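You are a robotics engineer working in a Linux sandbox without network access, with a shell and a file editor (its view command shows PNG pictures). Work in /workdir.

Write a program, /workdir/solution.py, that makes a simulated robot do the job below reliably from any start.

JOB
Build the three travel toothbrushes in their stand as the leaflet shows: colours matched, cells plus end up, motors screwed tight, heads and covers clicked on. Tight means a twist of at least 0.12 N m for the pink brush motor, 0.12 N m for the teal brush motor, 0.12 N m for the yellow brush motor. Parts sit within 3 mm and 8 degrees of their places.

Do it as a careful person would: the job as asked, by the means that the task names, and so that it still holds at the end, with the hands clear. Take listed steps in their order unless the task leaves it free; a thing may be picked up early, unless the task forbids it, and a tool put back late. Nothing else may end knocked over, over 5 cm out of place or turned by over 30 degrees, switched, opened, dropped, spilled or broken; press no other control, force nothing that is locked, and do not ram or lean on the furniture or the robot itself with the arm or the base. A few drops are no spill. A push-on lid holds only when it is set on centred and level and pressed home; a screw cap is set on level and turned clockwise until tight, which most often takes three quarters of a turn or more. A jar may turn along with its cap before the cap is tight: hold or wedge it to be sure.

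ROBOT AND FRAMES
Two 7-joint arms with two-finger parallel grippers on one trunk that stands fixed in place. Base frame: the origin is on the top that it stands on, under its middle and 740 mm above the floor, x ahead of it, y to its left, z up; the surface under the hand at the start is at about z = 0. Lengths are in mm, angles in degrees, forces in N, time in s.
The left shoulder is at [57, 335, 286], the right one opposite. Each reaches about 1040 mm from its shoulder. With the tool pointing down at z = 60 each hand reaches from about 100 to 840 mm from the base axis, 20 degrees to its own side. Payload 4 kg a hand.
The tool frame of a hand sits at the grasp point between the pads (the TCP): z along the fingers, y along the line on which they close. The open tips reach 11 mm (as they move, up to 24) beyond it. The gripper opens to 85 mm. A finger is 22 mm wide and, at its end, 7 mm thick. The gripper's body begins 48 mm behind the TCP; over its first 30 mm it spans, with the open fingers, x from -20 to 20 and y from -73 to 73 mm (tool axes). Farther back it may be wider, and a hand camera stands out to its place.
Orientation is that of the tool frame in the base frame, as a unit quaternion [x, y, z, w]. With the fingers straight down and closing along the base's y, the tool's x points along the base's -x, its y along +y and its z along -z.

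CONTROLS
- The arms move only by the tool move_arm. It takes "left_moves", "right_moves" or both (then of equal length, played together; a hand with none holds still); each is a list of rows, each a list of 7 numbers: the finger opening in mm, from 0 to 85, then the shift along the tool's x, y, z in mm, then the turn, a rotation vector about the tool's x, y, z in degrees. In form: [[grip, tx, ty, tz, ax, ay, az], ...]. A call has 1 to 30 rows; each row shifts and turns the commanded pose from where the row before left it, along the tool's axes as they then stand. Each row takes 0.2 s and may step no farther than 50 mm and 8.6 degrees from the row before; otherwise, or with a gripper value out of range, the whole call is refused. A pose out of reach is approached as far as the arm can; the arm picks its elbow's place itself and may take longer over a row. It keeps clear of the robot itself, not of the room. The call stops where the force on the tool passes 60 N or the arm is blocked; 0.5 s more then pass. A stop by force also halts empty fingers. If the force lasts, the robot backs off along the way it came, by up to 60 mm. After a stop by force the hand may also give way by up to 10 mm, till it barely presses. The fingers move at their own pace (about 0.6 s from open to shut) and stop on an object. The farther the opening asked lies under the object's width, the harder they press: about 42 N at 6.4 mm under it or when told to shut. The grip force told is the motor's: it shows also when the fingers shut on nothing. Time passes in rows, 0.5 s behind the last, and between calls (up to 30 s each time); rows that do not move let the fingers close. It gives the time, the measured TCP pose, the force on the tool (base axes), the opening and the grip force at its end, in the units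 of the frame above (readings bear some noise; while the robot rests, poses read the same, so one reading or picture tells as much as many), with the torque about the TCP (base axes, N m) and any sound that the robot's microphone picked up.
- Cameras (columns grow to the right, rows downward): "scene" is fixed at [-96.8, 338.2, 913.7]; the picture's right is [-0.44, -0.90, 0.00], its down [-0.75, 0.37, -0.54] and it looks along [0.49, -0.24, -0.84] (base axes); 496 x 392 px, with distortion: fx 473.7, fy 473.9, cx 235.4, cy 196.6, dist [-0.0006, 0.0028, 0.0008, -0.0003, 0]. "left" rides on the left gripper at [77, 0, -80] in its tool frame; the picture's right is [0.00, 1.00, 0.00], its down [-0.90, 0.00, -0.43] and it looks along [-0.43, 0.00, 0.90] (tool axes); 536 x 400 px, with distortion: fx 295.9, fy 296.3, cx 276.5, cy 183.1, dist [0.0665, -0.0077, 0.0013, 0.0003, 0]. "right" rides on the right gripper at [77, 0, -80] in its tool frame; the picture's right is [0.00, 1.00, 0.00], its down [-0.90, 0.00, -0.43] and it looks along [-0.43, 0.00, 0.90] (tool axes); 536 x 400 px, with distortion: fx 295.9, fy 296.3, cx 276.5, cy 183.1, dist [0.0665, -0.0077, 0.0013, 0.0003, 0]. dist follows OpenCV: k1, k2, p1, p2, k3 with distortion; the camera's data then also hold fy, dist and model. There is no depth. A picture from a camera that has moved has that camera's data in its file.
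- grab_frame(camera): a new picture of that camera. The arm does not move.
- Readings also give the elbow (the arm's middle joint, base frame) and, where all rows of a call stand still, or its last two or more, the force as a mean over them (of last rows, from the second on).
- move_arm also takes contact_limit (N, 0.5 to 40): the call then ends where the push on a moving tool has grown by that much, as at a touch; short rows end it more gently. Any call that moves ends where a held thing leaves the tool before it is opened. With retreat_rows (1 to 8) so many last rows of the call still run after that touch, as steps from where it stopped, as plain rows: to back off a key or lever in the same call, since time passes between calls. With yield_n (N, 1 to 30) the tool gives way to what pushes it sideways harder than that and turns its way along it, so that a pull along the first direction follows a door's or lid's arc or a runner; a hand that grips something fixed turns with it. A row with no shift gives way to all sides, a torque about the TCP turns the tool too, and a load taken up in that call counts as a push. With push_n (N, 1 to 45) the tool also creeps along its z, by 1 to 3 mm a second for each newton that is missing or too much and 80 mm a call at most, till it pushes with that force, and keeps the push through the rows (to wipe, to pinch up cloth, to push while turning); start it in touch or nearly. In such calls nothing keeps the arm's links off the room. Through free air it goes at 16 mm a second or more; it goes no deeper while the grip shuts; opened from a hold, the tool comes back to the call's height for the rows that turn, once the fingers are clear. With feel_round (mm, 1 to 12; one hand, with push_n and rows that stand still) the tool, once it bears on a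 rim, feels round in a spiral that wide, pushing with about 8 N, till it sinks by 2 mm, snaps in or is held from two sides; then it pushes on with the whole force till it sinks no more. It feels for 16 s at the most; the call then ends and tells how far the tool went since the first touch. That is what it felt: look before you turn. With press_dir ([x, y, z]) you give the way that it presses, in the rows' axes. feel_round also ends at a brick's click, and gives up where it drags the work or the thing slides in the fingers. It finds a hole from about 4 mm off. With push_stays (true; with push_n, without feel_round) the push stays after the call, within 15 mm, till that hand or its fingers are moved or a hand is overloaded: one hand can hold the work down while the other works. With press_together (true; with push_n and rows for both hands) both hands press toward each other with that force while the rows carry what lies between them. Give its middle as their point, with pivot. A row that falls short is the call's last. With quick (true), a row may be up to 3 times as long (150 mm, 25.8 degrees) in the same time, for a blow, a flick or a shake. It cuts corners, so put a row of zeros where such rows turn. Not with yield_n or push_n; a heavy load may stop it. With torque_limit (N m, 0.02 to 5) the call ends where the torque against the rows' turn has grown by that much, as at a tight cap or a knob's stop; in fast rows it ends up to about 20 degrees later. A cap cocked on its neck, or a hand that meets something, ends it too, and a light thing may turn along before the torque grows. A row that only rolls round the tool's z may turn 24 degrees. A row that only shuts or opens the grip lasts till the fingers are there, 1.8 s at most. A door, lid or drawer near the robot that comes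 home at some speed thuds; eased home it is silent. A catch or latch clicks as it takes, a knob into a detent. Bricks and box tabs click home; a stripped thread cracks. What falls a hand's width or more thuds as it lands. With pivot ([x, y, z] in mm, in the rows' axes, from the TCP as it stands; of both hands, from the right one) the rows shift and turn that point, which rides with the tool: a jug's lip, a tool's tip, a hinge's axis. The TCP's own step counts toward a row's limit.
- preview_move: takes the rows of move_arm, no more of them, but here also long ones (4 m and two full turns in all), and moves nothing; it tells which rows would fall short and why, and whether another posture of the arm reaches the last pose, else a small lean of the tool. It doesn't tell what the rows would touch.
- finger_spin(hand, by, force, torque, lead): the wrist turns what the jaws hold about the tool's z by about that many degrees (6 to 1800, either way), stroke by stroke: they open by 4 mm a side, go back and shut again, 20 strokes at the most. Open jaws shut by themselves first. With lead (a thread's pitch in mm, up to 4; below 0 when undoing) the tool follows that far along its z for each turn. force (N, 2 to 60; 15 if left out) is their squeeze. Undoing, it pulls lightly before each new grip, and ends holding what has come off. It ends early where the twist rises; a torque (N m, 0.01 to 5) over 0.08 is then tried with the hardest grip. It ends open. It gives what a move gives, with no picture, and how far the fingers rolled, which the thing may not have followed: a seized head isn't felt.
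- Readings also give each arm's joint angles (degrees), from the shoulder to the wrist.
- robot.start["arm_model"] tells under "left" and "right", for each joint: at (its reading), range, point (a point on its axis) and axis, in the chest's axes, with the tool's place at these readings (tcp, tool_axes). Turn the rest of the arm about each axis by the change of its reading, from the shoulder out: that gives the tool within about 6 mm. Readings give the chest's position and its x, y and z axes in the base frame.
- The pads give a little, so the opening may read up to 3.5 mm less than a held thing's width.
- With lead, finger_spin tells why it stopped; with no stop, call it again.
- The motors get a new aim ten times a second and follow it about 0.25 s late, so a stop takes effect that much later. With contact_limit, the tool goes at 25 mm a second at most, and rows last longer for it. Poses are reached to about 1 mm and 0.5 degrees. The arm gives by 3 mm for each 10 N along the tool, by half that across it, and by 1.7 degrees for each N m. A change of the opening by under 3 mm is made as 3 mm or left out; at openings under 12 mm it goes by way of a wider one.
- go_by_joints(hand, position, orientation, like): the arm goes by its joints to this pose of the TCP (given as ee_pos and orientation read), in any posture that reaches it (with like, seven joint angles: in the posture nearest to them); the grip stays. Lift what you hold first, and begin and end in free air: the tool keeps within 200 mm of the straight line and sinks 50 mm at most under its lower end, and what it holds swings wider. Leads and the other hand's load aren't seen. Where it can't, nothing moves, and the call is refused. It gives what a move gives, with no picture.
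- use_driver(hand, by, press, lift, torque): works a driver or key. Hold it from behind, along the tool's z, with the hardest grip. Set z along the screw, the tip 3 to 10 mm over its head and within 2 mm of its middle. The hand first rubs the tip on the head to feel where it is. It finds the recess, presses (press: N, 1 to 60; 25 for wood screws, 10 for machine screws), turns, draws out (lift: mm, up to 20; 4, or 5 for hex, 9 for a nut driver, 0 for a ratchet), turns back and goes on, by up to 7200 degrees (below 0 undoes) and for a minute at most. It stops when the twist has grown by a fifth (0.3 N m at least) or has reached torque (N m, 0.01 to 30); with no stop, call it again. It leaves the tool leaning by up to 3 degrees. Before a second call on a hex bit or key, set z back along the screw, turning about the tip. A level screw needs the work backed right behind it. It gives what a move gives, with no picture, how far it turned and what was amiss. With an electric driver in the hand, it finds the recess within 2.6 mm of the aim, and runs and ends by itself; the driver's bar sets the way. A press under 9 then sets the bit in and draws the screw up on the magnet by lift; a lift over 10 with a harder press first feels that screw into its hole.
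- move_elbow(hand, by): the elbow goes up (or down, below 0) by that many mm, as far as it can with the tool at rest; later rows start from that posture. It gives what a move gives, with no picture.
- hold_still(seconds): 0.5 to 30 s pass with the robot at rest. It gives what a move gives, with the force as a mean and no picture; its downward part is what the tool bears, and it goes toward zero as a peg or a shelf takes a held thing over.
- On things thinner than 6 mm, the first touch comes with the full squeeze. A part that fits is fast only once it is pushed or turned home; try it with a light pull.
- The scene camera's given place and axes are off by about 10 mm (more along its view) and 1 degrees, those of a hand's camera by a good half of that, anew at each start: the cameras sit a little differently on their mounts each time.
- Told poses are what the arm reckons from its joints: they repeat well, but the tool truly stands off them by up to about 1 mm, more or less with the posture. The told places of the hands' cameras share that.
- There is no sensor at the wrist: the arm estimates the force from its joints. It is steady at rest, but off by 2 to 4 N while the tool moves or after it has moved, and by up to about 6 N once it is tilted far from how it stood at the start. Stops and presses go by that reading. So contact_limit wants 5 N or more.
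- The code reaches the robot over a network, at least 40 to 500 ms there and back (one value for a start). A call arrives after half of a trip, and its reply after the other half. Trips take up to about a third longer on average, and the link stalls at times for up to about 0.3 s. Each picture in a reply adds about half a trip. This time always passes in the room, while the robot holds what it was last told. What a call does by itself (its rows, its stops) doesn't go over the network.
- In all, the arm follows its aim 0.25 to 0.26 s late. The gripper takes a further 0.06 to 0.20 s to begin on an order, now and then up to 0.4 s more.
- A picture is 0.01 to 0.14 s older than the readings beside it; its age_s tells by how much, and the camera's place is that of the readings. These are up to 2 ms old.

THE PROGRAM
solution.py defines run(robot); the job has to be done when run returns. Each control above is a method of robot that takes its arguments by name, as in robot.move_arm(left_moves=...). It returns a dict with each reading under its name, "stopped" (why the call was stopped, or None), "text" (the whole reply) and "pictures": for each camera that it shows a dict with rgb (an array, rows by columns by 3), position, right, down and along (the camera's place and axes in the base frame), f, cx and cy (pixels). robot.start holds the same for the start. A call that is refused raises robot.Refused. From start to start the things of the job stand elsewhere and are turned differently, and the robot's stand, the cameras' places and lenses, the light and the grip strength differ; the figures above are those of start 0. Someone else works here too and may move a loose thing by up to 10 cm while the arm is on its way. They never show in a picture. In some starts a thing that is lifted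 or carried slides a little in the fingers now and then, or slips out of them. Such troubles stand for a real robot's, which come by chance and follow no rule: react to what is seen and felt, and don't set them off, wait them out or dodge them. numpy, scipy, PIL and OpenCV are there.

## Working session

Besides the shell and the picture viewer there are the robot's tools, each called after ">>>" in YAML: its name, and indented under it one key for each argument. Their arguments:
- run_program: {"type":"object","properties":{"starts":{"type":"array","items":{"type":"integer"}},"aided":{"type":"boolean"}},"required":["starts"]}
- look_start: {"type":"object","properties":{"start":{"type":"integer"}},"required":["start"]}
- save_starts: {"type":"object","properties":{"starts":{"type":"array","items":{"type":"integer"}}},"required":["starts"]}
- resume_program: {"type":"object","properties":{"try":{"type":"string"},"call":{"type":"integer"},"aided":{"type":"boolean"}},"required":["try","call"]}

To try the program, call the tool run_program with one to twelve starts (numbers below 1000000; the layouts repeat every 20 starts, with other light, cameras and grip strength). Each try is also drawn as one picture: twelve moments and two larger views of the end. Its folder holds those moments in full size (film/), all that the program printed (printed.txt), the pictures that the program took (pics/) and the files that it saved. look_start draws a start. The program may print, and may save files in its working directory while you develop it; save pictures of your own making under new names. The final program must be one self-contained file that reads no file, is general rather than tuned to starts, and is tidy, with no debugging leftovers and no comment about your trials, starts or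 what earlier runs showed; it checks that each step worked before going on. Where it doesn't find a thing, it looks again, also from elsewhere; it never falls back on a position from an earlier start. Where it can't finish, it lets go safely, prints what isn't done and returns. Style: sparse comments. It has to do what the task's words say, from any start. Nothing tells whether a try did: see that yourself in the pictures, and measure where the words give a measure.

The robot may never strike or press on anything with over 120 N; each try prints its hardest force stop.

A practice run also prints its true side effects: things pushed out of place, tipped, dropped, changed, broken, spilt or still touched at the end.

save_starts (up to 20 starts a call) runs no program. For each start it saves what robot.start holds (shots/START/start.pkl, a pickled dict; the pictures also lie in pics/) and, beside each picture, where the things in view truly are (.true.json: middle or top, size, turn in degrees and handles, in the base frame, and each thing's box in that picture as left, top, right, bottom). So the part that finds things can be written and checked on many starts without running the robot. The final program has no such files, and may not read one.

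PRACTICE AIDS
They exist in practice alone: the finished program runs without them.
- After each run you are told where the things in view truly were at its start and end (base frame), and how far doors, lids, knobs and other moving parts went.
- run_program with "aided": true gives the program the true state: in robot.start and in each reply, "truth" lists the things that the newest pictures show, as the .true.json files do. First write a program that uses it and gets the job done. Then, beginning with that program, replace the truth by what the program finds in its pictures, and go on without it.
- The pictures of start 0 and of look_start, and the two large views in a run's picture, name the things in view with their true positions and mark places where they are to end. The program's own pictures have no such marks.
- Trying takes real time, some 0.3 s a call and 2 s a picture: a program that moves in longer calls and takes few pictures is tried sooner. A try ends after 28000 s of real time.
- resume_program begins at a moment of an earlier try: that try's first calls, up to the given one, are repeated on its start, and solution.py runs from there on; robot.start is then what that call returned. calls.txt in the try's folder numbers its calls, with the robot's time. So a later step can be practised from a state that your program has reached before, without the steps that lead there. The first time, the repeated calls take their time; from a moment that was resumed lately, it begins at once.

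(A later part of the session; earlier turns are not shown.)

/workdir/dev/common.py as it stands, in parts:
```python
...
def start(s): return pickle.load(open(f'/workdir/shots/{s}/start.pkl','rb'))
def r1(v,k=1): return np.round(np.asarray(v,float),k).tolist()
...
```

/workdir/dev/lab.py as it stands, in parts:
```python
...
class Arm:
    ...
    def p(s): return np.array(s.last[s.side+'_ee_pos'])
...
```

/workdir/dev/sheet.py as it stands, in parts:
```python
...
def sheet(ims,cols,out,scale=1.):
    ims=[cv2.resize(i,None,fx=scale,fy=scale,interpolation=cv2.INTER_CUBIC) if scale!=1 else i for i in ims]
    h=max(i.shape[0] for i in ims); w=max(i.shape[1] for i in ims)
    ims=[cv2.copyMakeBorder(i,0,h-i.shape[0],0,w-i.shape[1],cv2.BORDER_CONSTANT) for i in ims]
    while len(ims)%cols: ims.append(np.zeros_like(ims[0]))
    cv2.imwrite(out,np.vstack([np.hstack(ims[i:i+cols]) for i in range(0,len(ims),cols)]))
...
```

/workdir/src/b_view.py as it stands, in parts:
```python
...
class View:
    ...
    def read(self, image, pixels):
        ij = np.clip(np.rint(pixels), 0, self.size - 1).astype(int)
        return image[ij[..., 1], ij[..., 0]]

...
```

```bash
cd /workdir && cat dev/common.py dev/lab.py dev/exp.sh dev/cal0.py dev/t_fit.py dev/t_col.py dev/sheet.py
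```

```text
import pickle,time,json,glob,sys,os
sys.path.insert(0,'/workdir/dev')
for f in sorted(glob.glob('/workdir/src/*.py')): exec(compile(open(f).read(),f,'exec'))
from sheet import sheet
def start(s): return pickle.load(open(f'/workdir/shots/{s}/start.pkl','rb'))
def r1(v,k=1): return np.round(np.asarray(v,float),k).tolist()
def pic(f):
    d=json.load(open(f[:-4]+'.json')); d['rgb']=cv2.imread(f)[:,:,::-1].copy(); return d
def truth(s):
    seen={}
    for c in ['scene','left','right']:
        for t in json.load(open(f'/workdir/shots/{s}/pics/000_{c}.true.json'))['things']: seen[(t['name'],tuple(t['centre']))]=t
    return list(seen.values())

import pickle
M0=np.array([-0.79,-0.61,-0.04,-1.58,-4.99,-1.0])
def r1(v,k=1): return np.round(np.asarray(v,float),k).tolist()
class Arm:
    def __init__(s,robot,side,mount=M0):
        s.r=robot; s.side=side; s.last=robot.start; s.mount=mount
        s.grip=85. if s.width>84 else s.width
        if s.last[side+'_gripper_force']>5: s.grip=0.
        s.cp,s.cR=s.p,s.R
    @property
    def p(s): return np.array(s.last[s.side+'_ee_pos'])
    @property
    def R(s): return Rotation.from_quat(s.last[s.side+'_orientation']).as_matrix()
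    @property
    def width(s): return s.last[s.side+'_grip_width']
    def say(s,tag):
        l=s.last; k=s.side
        extra=[x for x in l['text'].split('\n') if not x.startswith(('left_','right_','chest','t:','left joints','right joints','stops so','hardest'))]
        print(f"[{l['t']}] {tag} p",r1(s.p),'F',l[k+'_contact_force'],'M',l[k+'_moment'],'w',s.width,'gf',l[k+'_gripper_force'],extra or '')
    def rows(s,p,R,step=45.,rate=8.):
        rv=Rotation.from_matrix(s.cR.T@R).as_rotvec(degrees=True)
        n=max(1,int(np.ceil(max(norm(p-s.cp)/step,norm(rv)/rate))))
        out=[];Rc=s.cR;d=(p-s.cp)/n;dR=Rotation.from_rotvec(rv/n,degrees=True).as_matrix()
        for i in range(n):
            out.append([s.grip]+list(Rc.T@d)+list(rv/n)); Rc=Rc@dR
        return [[float(v) for v in r] for r in out]
    def play(s,rows,tag='',**kw):
        for i in range(0,len(rows),30):
            s.last=s.r.move_arm(**{s.side+'_moves':rows[i:i+30]},**kw)
            if s.last['stopped']: break
        for r in rows:
            s.cp=s.cp+s.cR@r[1:4]; s.cR=s.cR@Rotation.from_rotvec(r[4:],degrees=True).as_matrix()
        if s.last['stopped'] or 'push_n' in kw or norm(s.cp-s.p)>12: s.cp,s.cR=s.p,s.R
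        if tag is not None: s.say(tag)
        return s.last
    def go(s,p,R=None,grip=None,step=45.,rate=8.,tag='go',extra=0,**kw):
        p=np.asarray(p,float)
        if R is None: R=s.cR
        if grip is not None: s.grip=float(grip)
        s.play(s.rows(p,R,step,rate)+[[s.grip,0,0,0,0,0,0]]*extra,None,**kw)
        if tag is not None: s.say(tag+' err '+str(r1(s.p-p)))
        return s.last
    def gbj(s,p,R,like=None):
        s.last=s.r.go_by_joints(hand=s.side,position=[float(v) for v in p],orientation=[float(v) for v in Rotation.from_matrix(R).as_quat()],like=like or s.last[s.side+'_joint angles'])
        s.cp,s.cR=np.array(p,float),R; s.say('gbj '+str(s.last[s.side+'_joint angles']))
    def spin(s,**kw):
        s.last=s.r.finger_spin(hand=s.side,**kw); s.cp,s.cR=s.p,s.R; s.grip=s.width; s.say('spin '+str(kw))
    def jaws(s,w):
        s.grip=float(w); return s.play([[s.grip,0,0,0,0,0,0]],'jaws %g'%w)
    def still(s,tag='still',n=3): return s.play([[s.grip,0,0,0,0,0,0]]*n,tag)
    def look(s):
        o=s.r.grab_frame(camera=s.side); s.truth=o.get('truth')
        return View(o['pictures'][s.side],s.mount)
    def tell(s,*names):
        for t in s.truth if isinstance(s.truth,list) else s.truth['things']:
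            if any(n in t['name'] for n in names): print('   truth',t['name'],t['centre'],t['yaw'],t['tilt'])
ST=(10,10,.01,0,0,0); LY=(10,10,.01,0,0,10)
def two_looks(A,shape,col,b,z,yaws):
    vs=[]
    for y in yaws:
        A.go(at(b,z),hand_frame(y),tag=None,extra=3); vs.append(A.look())
    for v in vs:
        f=Fit([v],shape,col,b,UP,ST); print('   one',r1(f.base,2),round(f.match,2))
    f=Fit(vs,shape,col,b,UP,(10,10,3,0,0,0)); print('   fit',shape,r1(f.base,2),round(f.match,2)); return f.base
def yaws(A,col='pink'):
    A.look(); T={t['name']:t for t in (A.truth if isinstance(A.truth,list) else A.truth['things'])}
    h,m=T.get(col+' brush handle'),T.get(col+' brush motor'); st=T.get('stone toothbrush stand')
    print('      handle',h and h['yaw'],'motor',m and (m['yaw'],m['centre'],m['tilt']),'rel',h and m and (h['yaw']-m['yaw'])%360,'tool',round(bearing(-A.R[:,0]),1),'stand',st and (st['centre'],st['yaw']))
def best(robot,side,p,R,q0):
    ch=Chain(robot.start,side); q,_=ch.postures(p[None],R[None],np.arange(-90,91,10.))
    pts=ch.forward(q)[0]; cost=norm(q-q0)+3*np.maximum(0,15-ch.slack(q))-0.3*pts[:,3,2]+500*(q[:,5]*q0[5]<0)
    k=cost.argmin(); return [float(v) for v in q[k]]
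def jump(A,p,R): A.gbj(p,R,like=best(A.r,A.side,np.array(p,float),R,np.array(A.last[A.side+'_joint angles'])))
#!/bin/bash
cat src/a_geom.py src/b_view.py src/c_fit.py src/d_kin.py dev/lab.py - > solution.py
import pickle,numpy as np,cv2
from scipy.spatial.transform import Rotation as Rot
from scipy.optimize import least_squares
from scipy.ndimage import map_coordinates
S=pickle.load(open('runs/004_start0/shots.pkl','rb'))
def orth(p):
    u,_,vt=np.linalg.svd(np.column_stack([p['right'],p['down'],p['along']])); return u@vt
rel=[];relp=[]
for s in [pickle.load(open(f'shots/{k}/start.pkl','rb')) for k in range(20)]:
    p=s['pictures']['left']; Rt=Rot.from_quat(s['left_orientation']).as_matrix()
    rel.append(Rot.from_matrix(Rt.T@orth(p))); relp.append(Rt.T@(p['position']-np.array(s['left_ee_pos'])))
print(np.round(Rot.concatenate(rel).mean().as_matrix(),4),np.mean(relp,0),np.std(relp,0))
def proj(p,m,X):
    R0=orth(p); R=R0@Rot.from_rotvec(m[:3],degrees=True).as_matrix(); t=p['position']+R0@m[3:]
    c=(X-t)@R; x,y=c[...,0]/c[...,2],c[...,1]/c[...,2]; k1,k2,p1,p2,k3=p['dist']; r2=x*x+y*y; f=1+r2*(k1+r2*(k2+r2*k3))
    return np.stack([p['f']*(x*f+2*p1*x*y+p2*(r2+2*x*x))+p['cx'],p['fy']*(y*f+p1*(r2+2*y*y)+2*p2*x*y)+p['cy']],-1)
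U={'pink':np.array([1,-1,0.]),'teal':np.array([-1,.5,.5]),'yellow':np.array([.5,.5,-1])}
th=np.linspace(0,2*np.pi,48,endpoint=False); C=np.stack([np.cos(th),np.sin(th),0*th],1)
def edges(p,m,c,r,col,w,sign=1):
    im=p['rgb'].astype(float)@U[col]
    u=proj(p,m,c+r*C); n=proj(p,m,c+(r+.1)*C)-u
    t=np.roll(u,-1,0)-np.roll(u,1,0); nn=np.stack([t[:,1],-t[:,0]],1); nn/=np.linalg.norm(nn,axis=1)[:,None]; nn*=np.sign((nn*n).sum(1))[:,None]
    s=np.arange(-w-2,w+2.01,.25); q=u[:,None]+s[None,:,None]*nn[:,None]
    P=map_coordinates(im,[q[...,1],q[...,0]],order=1,cval=np.nan)
    g=sign*(P[:,:-8]-P[:,8:]); s=s[4:-4]; ok=~np.isnan(g).any(1); g=np.nan_to_num(g)
    k=g.argmax(1); mx=g.max(1); W=np.clip(g-.5*mx[:,None],0,None)*(abs(s[None]-s[k][:,None])<2.5)
    d=(W*s).sum(1)/(W.sum(1)+1e-9)
    return u+d[:,None]*nn,nn,ok&(mx>15)
a=np.radians(-4); cen={c:np.array([438+k*68*np.cos(a),73+k*68*np.sin(a),24.]) for c,k in [('pink',-1),('teal',0),('yellow',1)]}
m=np.zeros(6); r=18.
for it,w in enumerate([14,8,4,3,3]):
    obs=[]
    for i,s in enumerate(S):
        p=s['pictures']['left']
        for c in cen:
            u=proj(p,m,cen[c]); 
            if not(20<u[0]<516 and 20<u[1]<(380 if 190<u[0]<360 else 235)) or np.linalg.norm(p['position']-cen[c])>260: continue
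            e,n,ok=edges(p,m,cen[c],r,c,w)
            if ok.sum()>30: obs.append((i,c,e,n,ok))
    def res(x,split=False):
        out=[((proj(S[i]['pictures']['left'],x[:6],x[7+3*list(cen).index(c):][:3]+x[6]*C)-e)*n).sum(1)[ok] for i,c,e,n,ok in obs]
        if split: return out
        return np.concatenate(out+[x[:3]/.6,x[3:6]/5,(x[9::3]-24)*3])
    x=least_squares(res,np.r_[m,r,np.concatenate(list(cen.values()))],loss='soft_l1',f_scale=.3).x
    m=x[:6]; r=x[6]; cen={c:x[7+3*k:10+3*k] for k,c in enumerate(cen)}
    print(np.round(x,2),np.median(abs(res(x))))
for (i,c,e,n,ok) in obs:
    p=S[i]['pictures']['left']
    y=least_squares(lambda y:((proj(p,m,cen[c]+[y[0],y[1],0]+y[2]*C)-e)*n).sum(1)[ok],[0,0,r],loss='soft_l1',f_scale=.3)
    e2,n2,ok2=edges(p,m,cen[c],13,c,4,-1)
    y2=least_squares(lambda y:((proj(p,m,cen[c]+[y[0],y[1],0]+y[2]*C)-e2)*n2).sum(1)[ok2],[0,0,13],loss='soft_l1',f_scale=.3)
    print(i,c,np.round(y.x,2),round(np.std(y.fun),2),np.round(y2.x,2))
np.save('dev/m0.npy',m)
for f in ['a_geom','b_view','c_fit']: exec(open(f'src/{f}.py').read())
import pickle,time
from sheet import sheet
S=pickle.load(open('runs/004_start0/shots.pkl','rb')); m=np.load('dev/m0.npy')
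V=[View(s['pictures']['left'],m) for s in S]
def draw(v,shape,f,half=60,sc=4):
    shape=SHAPES[shape] if isinstance(shape,str) else shape
    o=outline(v,shape,f.base,f.axis); c=np.vstack([x[1] for x in o]); c=((c.min(0)+c.max(0))/2).astype(int)
    im=cv2.copyMakeBorder(v.rgb[:,:,::-1],200,200,200,200,0)[c[1]-half+200:c[1]+half+200,c[0]-half+200:c[0]+half+200]
    im=cv2.resize(im,None,fx=sc,fy=sc,interpolation=cv2.INTER_CUBIC)
    for _,p,n,cue in o:
        for q,k in zip(p,n):
            a=(q-c+half+.5)*sc; cv2.line(im,tuple(a.astype(int)),tuple((a+k*3).astype(int)),(0,0,255),1)
    return im
if __name__=='__main__':
  ims=[]
  ST=(10,10,.01,0,0,0); LY=(10,10,.01,0,0,10)
  for sh,col,b,ax,sp,vs in [('handle','pink',(448,-1,0),UP,ST,[0,3,4,5,6,7]),('cell',None,(589,147,0),UP,ST,[0,8,10,11]),('ring',None,(602,16,17),UP,ST,[0,8,9]),('ring',None,(660,16,17),UP,ST,[0,8]),
     ('motor','pink',np.array([221,206,13.])-31.5*heading(139),heading(139),LY,[12,14]),('cover','teal',np.array([406,-56,13.])-42*heading(-7),heading(-7),LY,[4,6,7]),('head','pink',(174,29,8),UP,ST,[15,16,17,18]),('head','yellow',(231.5,36,8),UP,ST,[15,16,17,18])]:
    for k in vs:
        t=time.time(); f=Fit([V[k]],sh,col,np.array(b)+[1.5,-1,0],ax,sp)
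        print(sh,k,np.round(f.base,2),round(bearing(f.axis),1),round(f.match,2),f.count,np.round(f.error[:2],2),round(time.time()-t,3))
        if k in (vs[-1],vs[-2]): ims.append(draw(V[k],sh,f,half=110 if sh=='cover' else 60,sc=2 if sh=='cover' else 3.6))
  sheet(ims,4,'view/a.png')
exec(open('dev/common.py').read())
def balance(rgb):
    px=rgb[::4,::4].reshape(-1,3).astype(float); top=px.max(1); low=px.min(1)
    g=px[(top-low<0.22*top)&(top>90)&(top<250)]
    gain=np.median(g/g.mean(1,keepdims=True),0); return gain,np.percentile(px.mean(1),75)
res={}
for s in range(20):
  for c in ('left','right'):
    p=start(s)['pictures'][c]; v=View(p); gain,lev=balance(v.rgb)
    hsv=cv2.cvtColor((v.rgb/gain/255).astype(np.float32),cv2.COLOR_RGB2HSV)
    print(s,c,r1(gain,2),round(lev),end=' | ')
    for t in json.load(open(f'shots/{s}/pics/000_{c}.true.json'))['things']:
        k=[x for x in t if 'box' in x][0]; l,tp,r,b=[int(x) for x in t[k]]
        reg=hsv[max(tp,0):b,max(l,0):r].reshape(-1,3)
        if len(reg)<100: continue
        n=t['name'].split(); key=n[0]+' '+n[-1]
        H={'pink':335,'teal':178,'yellow':48,'battery':125,'black':33}.get(n[0])
        if H is None: continue
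        d=(reg[:,0]-H+180)%360-180; m=(abs(d)<(30 if n[0]!='yellow' else 22))&(reg[:,1]>0.2)&(reg[:,2]>.15)
        if m.sum()>30: res.setdefault(key,[]).append([np.median(d[m])+H,*np.percentile(reg[m,1],[25,50,90]),np.median(reg[m,2])*255/lev])
print()
for k,v in sorted(res.items()):
    v=np.array(v); print(k,len(v),'hue',r1(np.percentile(v[:,0],[3,50,97])),'s25',r1(np.percentile(v[:,1],[3,50,97]),2),'s50',r1(np.percentile(v[:,2],[3,50,97]),2),'s90',r1(np.percentile(v[:,3],[3,50,97]),2),'v',r1(np.percentile(v[:,4],[3,50,97]),2))
import sys,cv2,glob,numpy as np
def sheet(ims,cols,out,scale=1.):
    ims=[cv2.resize(i,None,fx=scale,fy=scale,interpolation=cv2.INTER_CUBIC) if scale!=1 else i for i in ims]
    h=max(i.shape[0] for i in ims); w=max(i.shape[1] for i in ims)
    ims=[cv2.copyMakeBorder(i,0,h-i.shape[0],0,w-i.shape[1],cv2.BORDER_CONSTANT) for i in ims]
    while len(ims)%cols: ims.append(np.zeros_like(ims[0]))
    cv2.imwrite(out,np.vstack([np.hstack(ims[i:i+cols]) for i in range(0,len(ims),cols)]))
if __name__=='__main__':
    run=sys.argv[1]; a,b=int(sys.argv[2]),int(sys.argv[3]); cols=int(sys.argv[4]); sc=float(sys.argv[5])
    crop=[int(v) for v in sys.argv[6:10]]
    fs=[f for f in sorted(glob.glob(f'runs/{run}*/pics/*.png')) if a<=int(f.split('/')[-1].split('_')[0])<=b]
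    ims=[]
    for f in fs:
        i=cv2.imread(f)
        if crop and 'scene' not in f: i=i[crop[1]:crop[3],crop[0]:crop[2]]
        i=cv2.resize(i,None,fx=sc,fy=sc,interpolation=cv2.INTER_CUBIC if sc>=1 else cv2.INTER_AREA)
        cv2.putText(i,f.split('/')[-1][:-4],(3,15),0,.5,(0,0,255),1); ims.append(i)
    print(len(ims)); sheet(ims,cols,'view/a.png')
```

```bash
cd /workdir && python3 -c "
import json
d=json.load(open('shots/0/pics/000_left.true.json'))
print(d.keys())
for t in d['things']: print(t)
d=json.load(open('shots/0/pics/000_scene.true.json'))
for t in d['things']: print(t['name'],t['centre'],t['size'],t['yaw'])
"; sed -n '/^def run/,$p' solution.py; ls runs
```

```text
dict_keys(['time_s', 'things'])
{'name': 'stone toothbrush stand', 'centre': [438.0, 73.0, 12.0], 'size': [216.0, 60.0, 24.0], 'yaw': -4.0, 'tilt': 0, 'foot_top_z': [0.0, 24.0], 'box': [52, -39, 157, 169]}
{'name': 'pink brush handle', 'centre': [448.0, -1.0, 29.0], 'size': [25.0, 25.0, 58.0], 'yaw': -146.0, 'tilt': 0, 'foot_top_z': [0.0, 58.0], 'box': [8, 72, 70, 104]}
{'name': 'battery cell', 'centre': [650.0, 126.0, 25.0], 'size': [14.0, 14.0, 50.0], 'yaw': -49.0, 'tilt': 0, 'foot_top_z': [0.0, 50.0], 'box': [174, 221, 194, 249]}
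{'name': 'black seal ring', 'centre': [718.0, 16.0, 19.0], 'size': [27.0, 27.0, 4.0], 'yaw': 180.0, 'tilt': 0, 'foot_top_z': [17.0, 21.0], 'box': [110, 260, 130, 276]}
{'name': 'teal brush handle', 'centre': [481.0, -85.0, 29.0], 'size': [25.0, 25.0, 58.0], 'yaw': 86.0, 'tilt': 0, 'foot_top_z': [0.0, 58.0], 'box': [-25, 101, 8, 129]}
{'name': 'battery cell', 'centre': [646.0, -23.0, 33.0], 'size': [14.0, 14.0, 50.0], 'yaw': 38.0, 'tilt': 0, 'foot_top_z': [8.0, 58.0], 'box': [56, 222, 90, 251]}
{'name': 'black seal ring', 'centre': [660.0, 16.0, 19.0], 'size': [27.0, 27.0, 4.0], 'yaw': 180.0, 'tilt': 0, 'foot_top_z': [17.0, 21.0], 'box': [100, 229, 122, 247]}
{'name': 'yellow brush handle', 'centre': [748.0, 95.0, 29.0], 'size': [25.0, 25.0, 58.0], 'yaw': 164.0, 'tilt': 0, 'foot_top_z': [0.0, 58.0], 'box': [176, 269, 186, 298]}
{'name': 'battery cell', 'centre': [589.0, 147.0, 25.0], 'size': [14.0, 14.0, 50.0], 'yaw': -99.0, 'tilt': 0, 'foot_top_z': [0.0, 50.0], 'box': [183, 185, 203, 211]}
{'name': 'black seal ring', 'centre': [602.0, 16.0, 19.0], 'size': [27.0, 27.0, 4.0], 'yaw': 180.0, 'tilt': 0, 'foot_top_z': [17.0, 21.0], 'box': [89, 194, 111, 213]}
{'name': 'pink brush motor', 'centre': [221.0, 206.0, 13.0], 'size': [26.0, 26.0, 63.0], 'yaw': 139.0, 'tilt': 90, 'foot_top_z': [0.0, 26.0]}
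{'name': 'pink brush head', 'centre': [174.0, 29.0, 42.0], 'size': [12.0, 13.0, 68.0], 'yaw': -173.0, 'tilt': 0, 'foot_top_z': [8.0, 76.0]}
{'name': 'pink brush cover', 'centre': [320.0, -32.0, 13.0], 'size': [26.0, 26.0, 84.0], 'yaw': 78.0, 'tilt': 90, 'foot_top_z': [0.0, 26.0], 'box': [-29, -43, 25, -28]}
{'name': 'teal brush motor', 'centre': [111.0, 159.0, 13.0], 'size': [26.0, 26.0, 63.0], 'yaw': -26.0, 'tilt': 90, 'foot_top_z': [0.0, 26.0]}
{'name': 'teal brush head', 'centre': [117.0, 22.0, 42.0], 'size': [12.0, 13.0, 68.0], 'yaw': -173.0, 'tilt': 0, 'foot_top_z': [8.0, 76.0]}
{'name': 'teal brush cover', 'centre': [406.0, -56.0, 13.0], 'size': [26.0, 26.0, 84.0], 'yaw': -7.0, 'tilt': 90, 'foot_top_z': [0.0, 26.0], 'box': [-28, -2, 11, 88]}
stone toothbrush stand [438.0, 73.0, 12.0] [216.0, 60.0, 24.0] -4.0
pink brush handle [448.0, -1.0, 29.0] [25.0, 25.0, 58.0] -146.0
battery cell [650.0, 126.0, 25.0] [14.0, 14.0, 50.0] -49.0
black seal ring [718.0, 16.0, 19.0] [27.0, 27.0, 4.0] 180.0
teal brush handle [481.0, -85.0, 29.0] [25.0, 25.0, 58.0] 86.0
battery cell [646.0, -23.0, 33.0] [14.0, 14.0, 50.0] 38.0
black seal ring [660.0, 16.0, 19.0] [27.0, 27.0, 4.0] 180.0
yellow brush handle [748.0, 95.0, 29.0] [25.0, 25.0, 58.0] 164.0
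battery cell [589.0, 147.0, 25.0] [14.0, 14.0, 50.0] -99.0
black seal ring [602.0, 16.0, 19.0] [27.0, 27.0, 4.0] 180.0
pink brush motor [221.0, 206.0, 13.0] [26.0, 26.0, 63.0] 139.0
pink brush head [174.0, 29.0, 42.0] [12.0, 13.0, 68.0] -173.0
pink brush cover [320.0, -32.0, 13.0] [26.0, 26.0, 84.0] 78.0
teal brush motor [111.0, 159.0, 13.0] [26.0, 26.0, 63.0] -26.0
teal brush head [117.0, 22.0, 42.0] [12.0, 13.0, 68.0] -173.0
teal brush cover [406.0, -56.0, 13.0] [26.0, 26.0, 84.0] -7.0
def run(robot):
    arms=[Arm(robot,s,np.zeros(6)) for s in ('left','right')]; pics=[]
    for A in arms: A.go(at(A.p,420),step=25)
    for A,s in zip(arms,(1,-1)):
        ch=Chain(robot.start,A.side)
        def hop(p,R,near):
            q,_=ch.postures(np.array([p],float),R[None],np.array([0.])); q=q[(q[:,5]>0)&(abs(q[:,2])<90)]
            if not len(q): print('none',p); return False
            A.gbj(np.array(p,float),R,like=[float(v) for v in q[0]]); return True
        for (x,y),ys in (((450,170),((10,15),(90,0),(180,0),(260,0))),((250,200),((250,0),(180,0),(100,0),(20,0)))):
            for yaw,lean in ys:
                if hop((x,y*s,420),hand_frame(yaw,lean),None):
                    o=robot.grab_frame(camera=A.side); pics.append(dict(o['pictures'][A.side],side=A.side,truth=o.get('truth'),read={k:v for k,v in A.last.items() if k not in ('text','truth','pictures')},other={k:v for k,v in arms[s>0].last.items() if 'joint' in k}))
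        hop((380,300*s,480),hand_frame(90),None)
    pickle.dump(pics,open('shots.pkl','wb'))
002_start1
003_start0
004_start0
005_start0
006_start0
007_start0
008_start0
009_start0
010_start0
011_start0
012_start0
013_start0
014_start0
015_start0
016_start0
017_start0
018_start0
019_start0
020_start0
020_start1
020_start5
020_start7
```

View /workdir/start0/pics/000_scene.png

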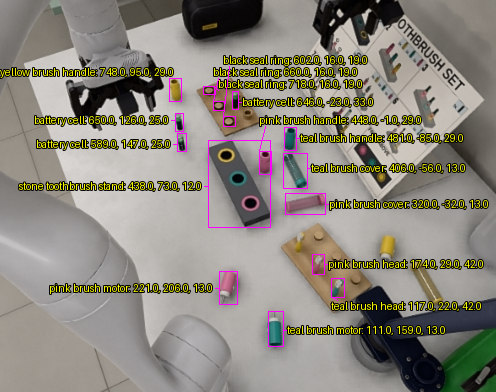

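```bash
cd /workdir && cat > /tmp/s.py <<'E'
exec(open('dev/common.py').read())
for s,o in ((0,'a'),(5,'b')):
    S=pickle.load(open(f'runs/020_start{s}/shots.pkl','rb'))
    sheet([p['rgb'][:,:,::-1].copy() for p in S],4,f'view/{o}.png',0.9)
print(S[0].keys()); print(S[0]['truth'][:2] if isinstance(S[0]['truth'],list) else S[0]['truth'].keys())
E
python3 /tmp/s.py
```

```text
dict_keys(['position', 'right', 'down', 'along', 'f', 'cx', 'cy', 'fy', 'dist', 'model', 'age_s', 'rgb', 'side', 'truth', 'read', 'other'])
[{'name': 'stone toothbrush stand', 'centre': [447.0, 81.0, 12.0], 'size': [216.0, 60.0, 24.0], 'yaw': -109.0, 'tilt': 0, 'foot_top_z': [0.0, 24.0]}, {'name': 'pink brush handle', 'centre': [292.0, 110.0, 29.0], 'size': [25.0, 25.0, 58.0], 'yaw': 166.0, 'tilt': 0, 'foot_top_z': [0.0, 58.0]}]
```

View /workdir/view/a.png

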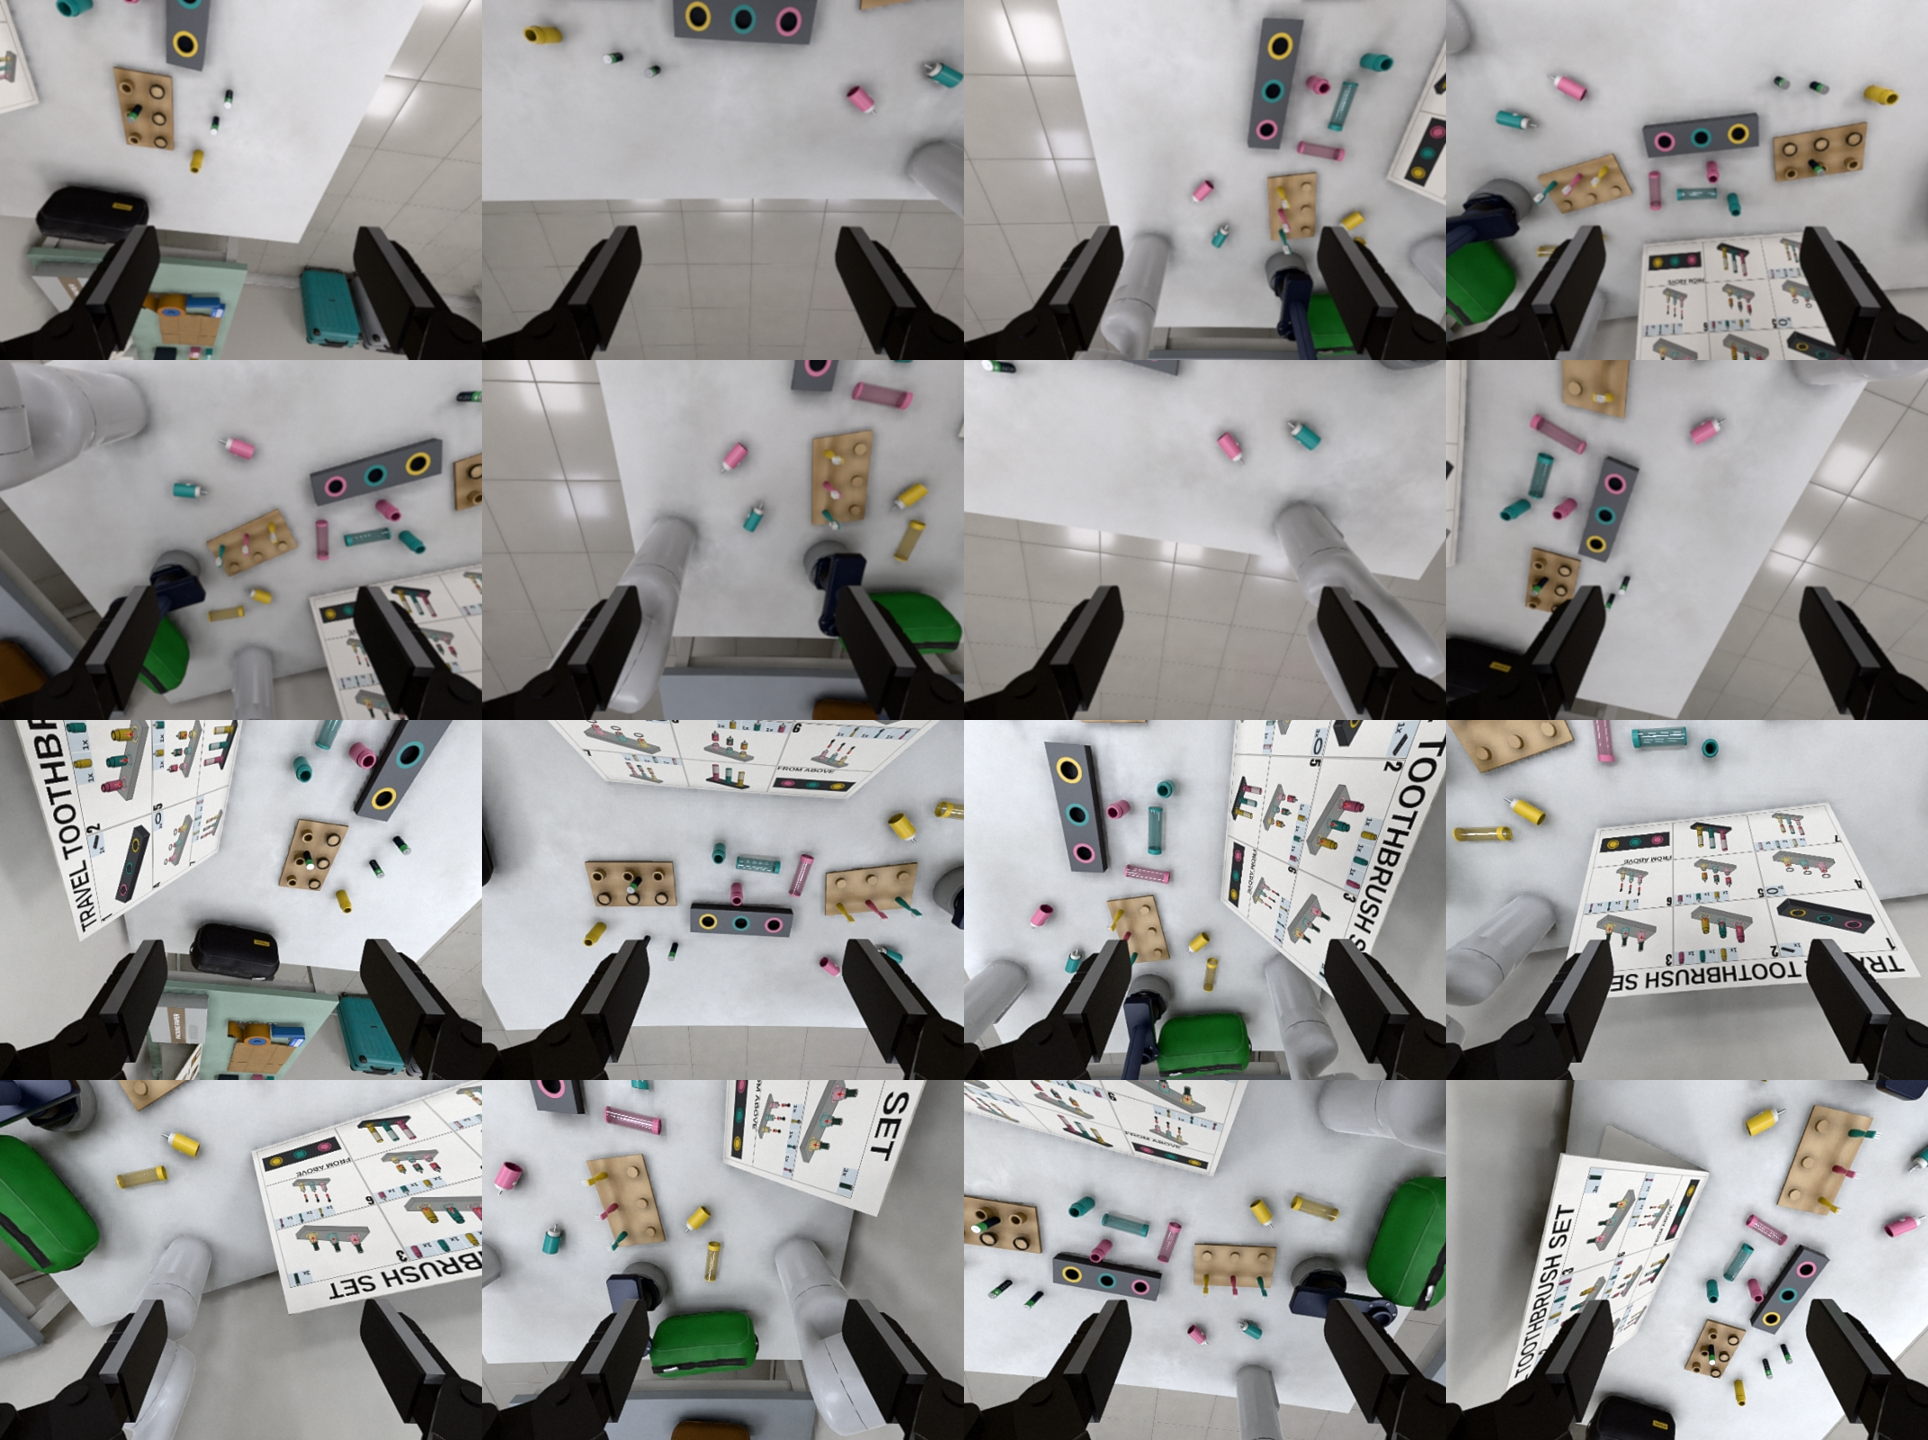

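View /workdir/view/b.png

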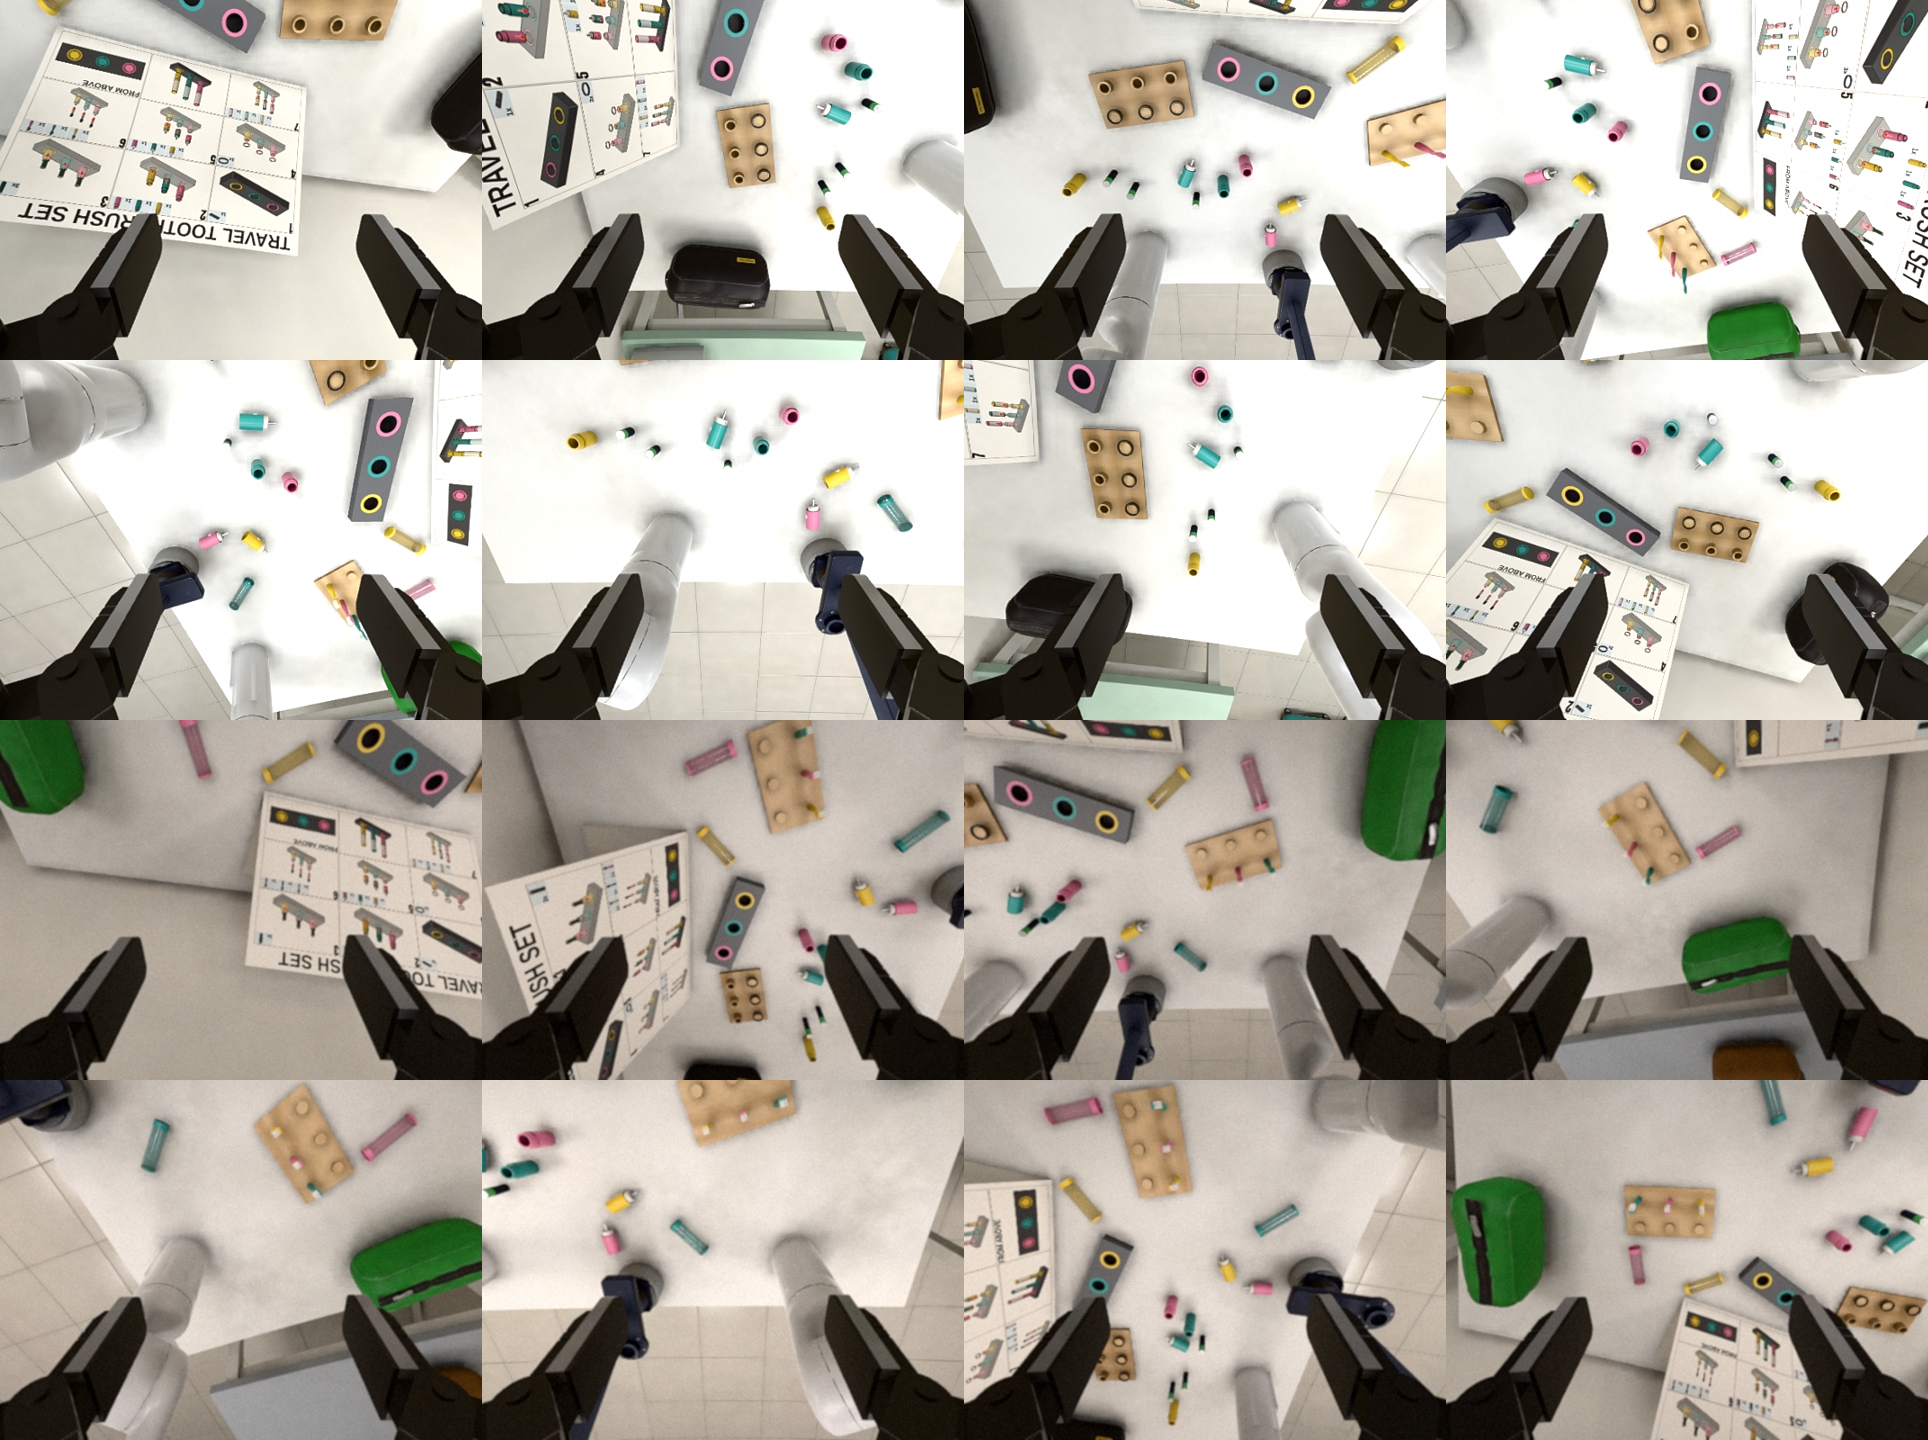

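```bash
cd /workdir && sed -i "s/k=\[x for x in t if 'box' in x\]\[0\]; l,tp,r,b=\[int(x) for x in t\[k\]\]/if 'box' not in t or min(t['box'][2:])<3: continue\n        l,tp,r,b=[int(x) for x in t['box']]/" dev/t_col.py && python3 dev/t_col.py
```

```text
0 left [1.0, 1.0, 1.0] 189 | 0 right [0.99, 1.0, 1.01] 215 | 1 left [1.02, 1.01, 0.96] 218 | 1 right [1.01, 1.01, 0.98] 205 | 2 left [1.04, 1.02, 0.94] 250 | 2 right [1.1, 1.01, 0.89] 214 | 3 left [1.04, 1.02, 0.94] 230 | 3 right [1.09, 1.0, 0.91] 223 | 4 left [1.04, 1.01, 0.95] 220 | 4 right [1.08, 0.99, 0.93] 213 | 5 left [1.02, 1.01, 0.97] 247 | 5 right [1.05, 1.0, 0.95] 181 | 6 left [1.01, 1.01, 0.98] 222 | 6 right [1.02, 1.02, 0.97] 210 | 7 left [1.07, 1.01, 0.91] 226 | 7 right [1.07, 1.01, 0.92] 204 | 8 left [1.07, 1.01, 0.92] 181 | 8 right [0.99, 1.02, 0.99] 219 | 9 left [1.05, 1.01, 0.94] 205 | 9 right [1.04, 1.01, 0.95] 226 | 10 left [1.0, 1.01, 0.98] 221 | 10 right [1.07, 1.0, 0.93] 215 | 11 left [1.04, 1.02, 0.94] 228 | 11 right [1.03, 1.02, 0.96] 200 | 12 left [1.04, 1.0, 0.95] 245 | 12 right [1.03, 1.01, 0.96] 208 | 13 left [1.04, 1.02, 0.94] 208 | 13 right [1.01, 1.02, 0.98] 225 | 14 left [1.03, 1.01, 0.96] 220 | 14 right [1.03, 1.01, 0.96] 196 | 15 left [1.04, 1.01, 0.95] 183 | 15 right [1.02, 1.02, 0.96] 205 | 16 left [1.04, 1.01, 0.95] 218 | 16 right [1.03, 1.01, 0.96] 232 | 17 left [1.03, 1.01, 0.96] 230 | 17 right [1.04, 1.01, 0.95] 218 | 18 left [1.03, 1.01, 0.96] 234 | 18 right [1.04, 1.01, 0.95] 221 | 19 left [1.01, 1.01, 0.98] 194 | 19 right [1.01, 1.01, 0.98] 229 | 
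battery cell 57 hue [124.7, 131.0, 134.9] s25 [0.27, 0.37, 0.47] s50 [0.34, 0.48, 0.56] s90 [0.42, 0.57, 0.62] v [0.49, 0.58, 0.66]
black ring 74 hue [32.4, 33.9, 35.2] s25 [0.27, 0.32, 0.38] s50 [0.3, 0.35, 0.44] s90 [0.4, 0.6, 0.73] v [0.47, 0.6, 0.74]
pink cover 18 hue [335.4, 338.6, 340.8] s25 [0.22, 0.23, 0.27] s50 [0.24, 0.25, 0.38] s90 [0.36, 0.42, 0.54] v [0.62, 0.69, 0.8]
pink handle 19 hue [336.3, 338.1, 342.2] s25 [0.31, 0.39, 0.42] s50 [0.38, 0.45, 0.49] s90 [0.52, 0.6, 0.95] v [0.58, 0.71, 0.83]
pink head 8 hue [344.8, 348.7, 352.0] s25 [0.35, 0.37, 0.46] s50 [0.41, 0.44, 0.51] s90 [0.52, 0.54, 0.65] v [0.66, 0.74, 0.77]
pink motor 14 hue [336.2, 336.8, 337.9] s25 [0.35, 0.38, 0.43] s50 [0.38, 0.42, 0.45] s90 [0.44, 0.45, 0.76] v [0.82, 0.92, 1.02]
teal cover 13 hue [178.1, 178.9, 182.0] s25 [0.22, 0.25, 0.26] s50 [0.25, 0.27, 0.29] s90 [0.48, 0.57, 0.69] v [0.47, 0.56, 0.65]
teal handle 22 hue [173.9, 177.2, 179.5] s25 [0.33, 0.49, 0.63] s50 [0.43, 0.65, 0.74] s90 [0.59, 0.81, 1.0] v [0.42, 0.49, 0.57]
teal head 9 hue [168.4, 170.9, 175.0] s25 [0.31, 0.4, 0.53] s50 [0.45, 0.58, 0.65] s90 [0.66, 0.71, 0.74] v [0.44, 0.48, 0.53]
teal motor 16 hue [178.1, 179.3, 180.0] s25 [0.44, 0.51, 0.6] s50 [0.53, 0.62, 0.69] s90 [0.65, 0.72, 0.78] v [0.59, 0.67, 0.71]
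yellow handle 23 hue [46.4, 47.4, 48.0] s25 [0.45, 0.59, 0.66] s50 [0.62, 0.75, 0.8] s90 [0.8, 0.95, 1.0] v [0.67, 0.76, 0.86]
yellow motor 4 hue [46.9, 47.2, 47.6] s25 [0.56, 0.58, 0.61] s50 [0.66, 0.67, 0.71] s90 [0.75, 0.8, 0.98] v [0.87, 0.91, 1.04]
```

```bash
cd /workdir && cat > /tmp/s.py <<'E'
exec(open('dev/common.py').read())
names=set()
for s in (0,1,5,7):
    S=pickle.load(open(f'runs/020_start{s}/shots.pkl','rb'))
    T={}
    for p in S:
        for t in p['truth']: T[(t['name'],tuple(t['centre']))]=t
    for (n,c),t in T.items():
        if not any(k in n for k in ('brush h','brush m','brush c','cell','ring')): print(s,t)
for s in range(20):
    st=start(s); print(s,r1(st['left_ee_pos'],0),r1(st['left_elbow'],0),r1(st['right_ee_pos'],0),r1(st['right_elbow'],0),r1(st['chest position'],0))
E
python3 /tmp/s.py
```

```text
0 {'name': 'stone toothbrush stand', 'centre': [438.0, 73.0, 12.0], 'size': [216.0, 60.0, 24.0], 'yaw': -4.0, 'tilt': 0, 'foot_top_z': [0.0, 24.0]}
1 {'name': 'stone toothbrush stand', 'centre': [462.0, 67.0, 12.0], 'size': [216.0, 60.0, 24.0], 'yaw': -85.0, 'tilt': 0, 'foot_top_z': [0.0, 24.0]}
5 {'name': 'stone toothbrush stand', 'centre': [447.0, 81.0, 12.0], 'size': [216.0, 60.0, 24.0], 'yaw': -109.0, 'tilt': 0, 'foot_top_z': [0.0, 24.0]}
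7 {'name': 'stone toothbrush stand', 'centre': [412.0, 9.0, 12.0], 'size': [216.0, 60.0, 24.0], 'yaw': -175.0, 'tilt': 0, 'foot_top_z': [0.0, 24.0]}
0 [474.0, 268.0, 300.0] [215.0, 439.0, 661.0] [435.0, -150.0, 333.0] [192.0, -344.0, 685.0] [-0.0, -0.0, 286.0]
1 [515.0, 286.0, 246.0] [236.0, 159.0, 628.0] [440.0, -134.0, 320.0] [202.0, -333.0, 682.0] [-0.0, 0.0, 286.0]
2 [438.0, 142.0, 252.0] [215.0, 332.0, 677.0] [401.0, -224.0, 341.0] [121.0, -356.0, 701.0] [0.0, -0.0, 286.0]
3 [440.0, 133.0, 332.0] [192.0, 322.0, 685.0] [484.0, -246.0, 320.0] [232.0, -432.0, 656.0] [-0.0, 0.0, 286.0]
4 [415.0, 351.0, 310.0] [198.0, 578.0, 597.0] [374.0, -40.0, 313.0] [160.0, -260.0, 689.0] [-0.0, -0.0, 286.0]
5 [482.0, 250.0, 279.0] [211.0, 384.0, 675.0] [453.0, -82.0, 310.0] [219.0, -286.0, 673.0] [0.0, 0.0, 286.0]
6 [477.0, 362.0, 282.0] [190.0, 269.0, 681.0] [375.0, -24.0, 329.0] [161.0, -249.0, 686.0] [-0.0, -0.0, 286.0]
7 [436.0, 325.0, 328.0] [180.0, 509.0, 647.0] [442.0, -127.0, 261.0] [224.0, -328.0, 674.0] [0.0, -0.0, 286.0]
8 [454.0, 503.0, 291.0] [201.0, 335.0, 682.0] [376.0, 6.0, 295.0] [173.0, -223.0, 677.0] [0.0, 0.0, 286.0]
9 [434.0, 328.0, 319.0] [219.0, 556.0, 603.0] [448.0, -103.0, 296.0] [224.0, -313.0, 673.0] [-0.0, -0.0, 286.0]
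10 [436.0, 146.0, 299.0] [202.0, 342.0, 682.0] [484.0, -248.0, 266.0] [249.0, -445.0, 644.0] [-0.0, -0.0, 286.0]
11 [413.0, 203.0, 285.0] [172.0, 382.0, 688.0] [433.0, -156.0, 310.0] [197.0, -353.0, 683.0] [-0.0, 0.0, 286.0]
12 [467.0, 278.0, 285.0] [240.0, 493.0, 629.0] [372.0, -56.0, 335.0] [153.0, -277.0, 693.0] [-0.0, 0.0, 286.0]
13 [443.0, 121.0, 281.0] [229.0, 336.0, 671.0] [479.0, -258.0, 336.0] [234.0, -456.0, 648.0] [0.0, -0.0, 286.0]
14 [437.0, 324.0, 319.0] [245.0, 81.0, 571.0] [452.0, -84.0, 341.0] [206.0, -279.0, 677.0] [0.0, -0.0, 286.0]
15 [434.0, 615.0, 280.0] [212.0, 407.0, 671.0] [374.0, 35.0, 310.0] [171.0, -199.0, 670.0] [-0.0, -0.0, 286.0]
16 [369.0, 274.0, 339.0] [183.0, 528.0, 636.0] [535.0, -97.0, 257.0] [300.0, -296.0, 630.0] [0.0, -0.0, 286.0]
17 [537.0, 85.0, 293.0] [297.0, 286.0, 631.0] [434.0, -328.0, 306.0] [203.0, -542.0, 620.0] [0.0, 0.0, 286.0]
18 [500.0, 213.0, 298.0] [262.0, 415.0, 645.0] [418.0, -192.0, 272.0] [181.0, -371.0, 687.0] [-0.0, -0.0, 286.0]
19 [441.0, 129.0, 313.0] [204.0, 327.0, 681.0] [425.0, -176.0, 270.0] [196.0, -365.0, 682.0] [0.0, -0.0, 286.0]
```

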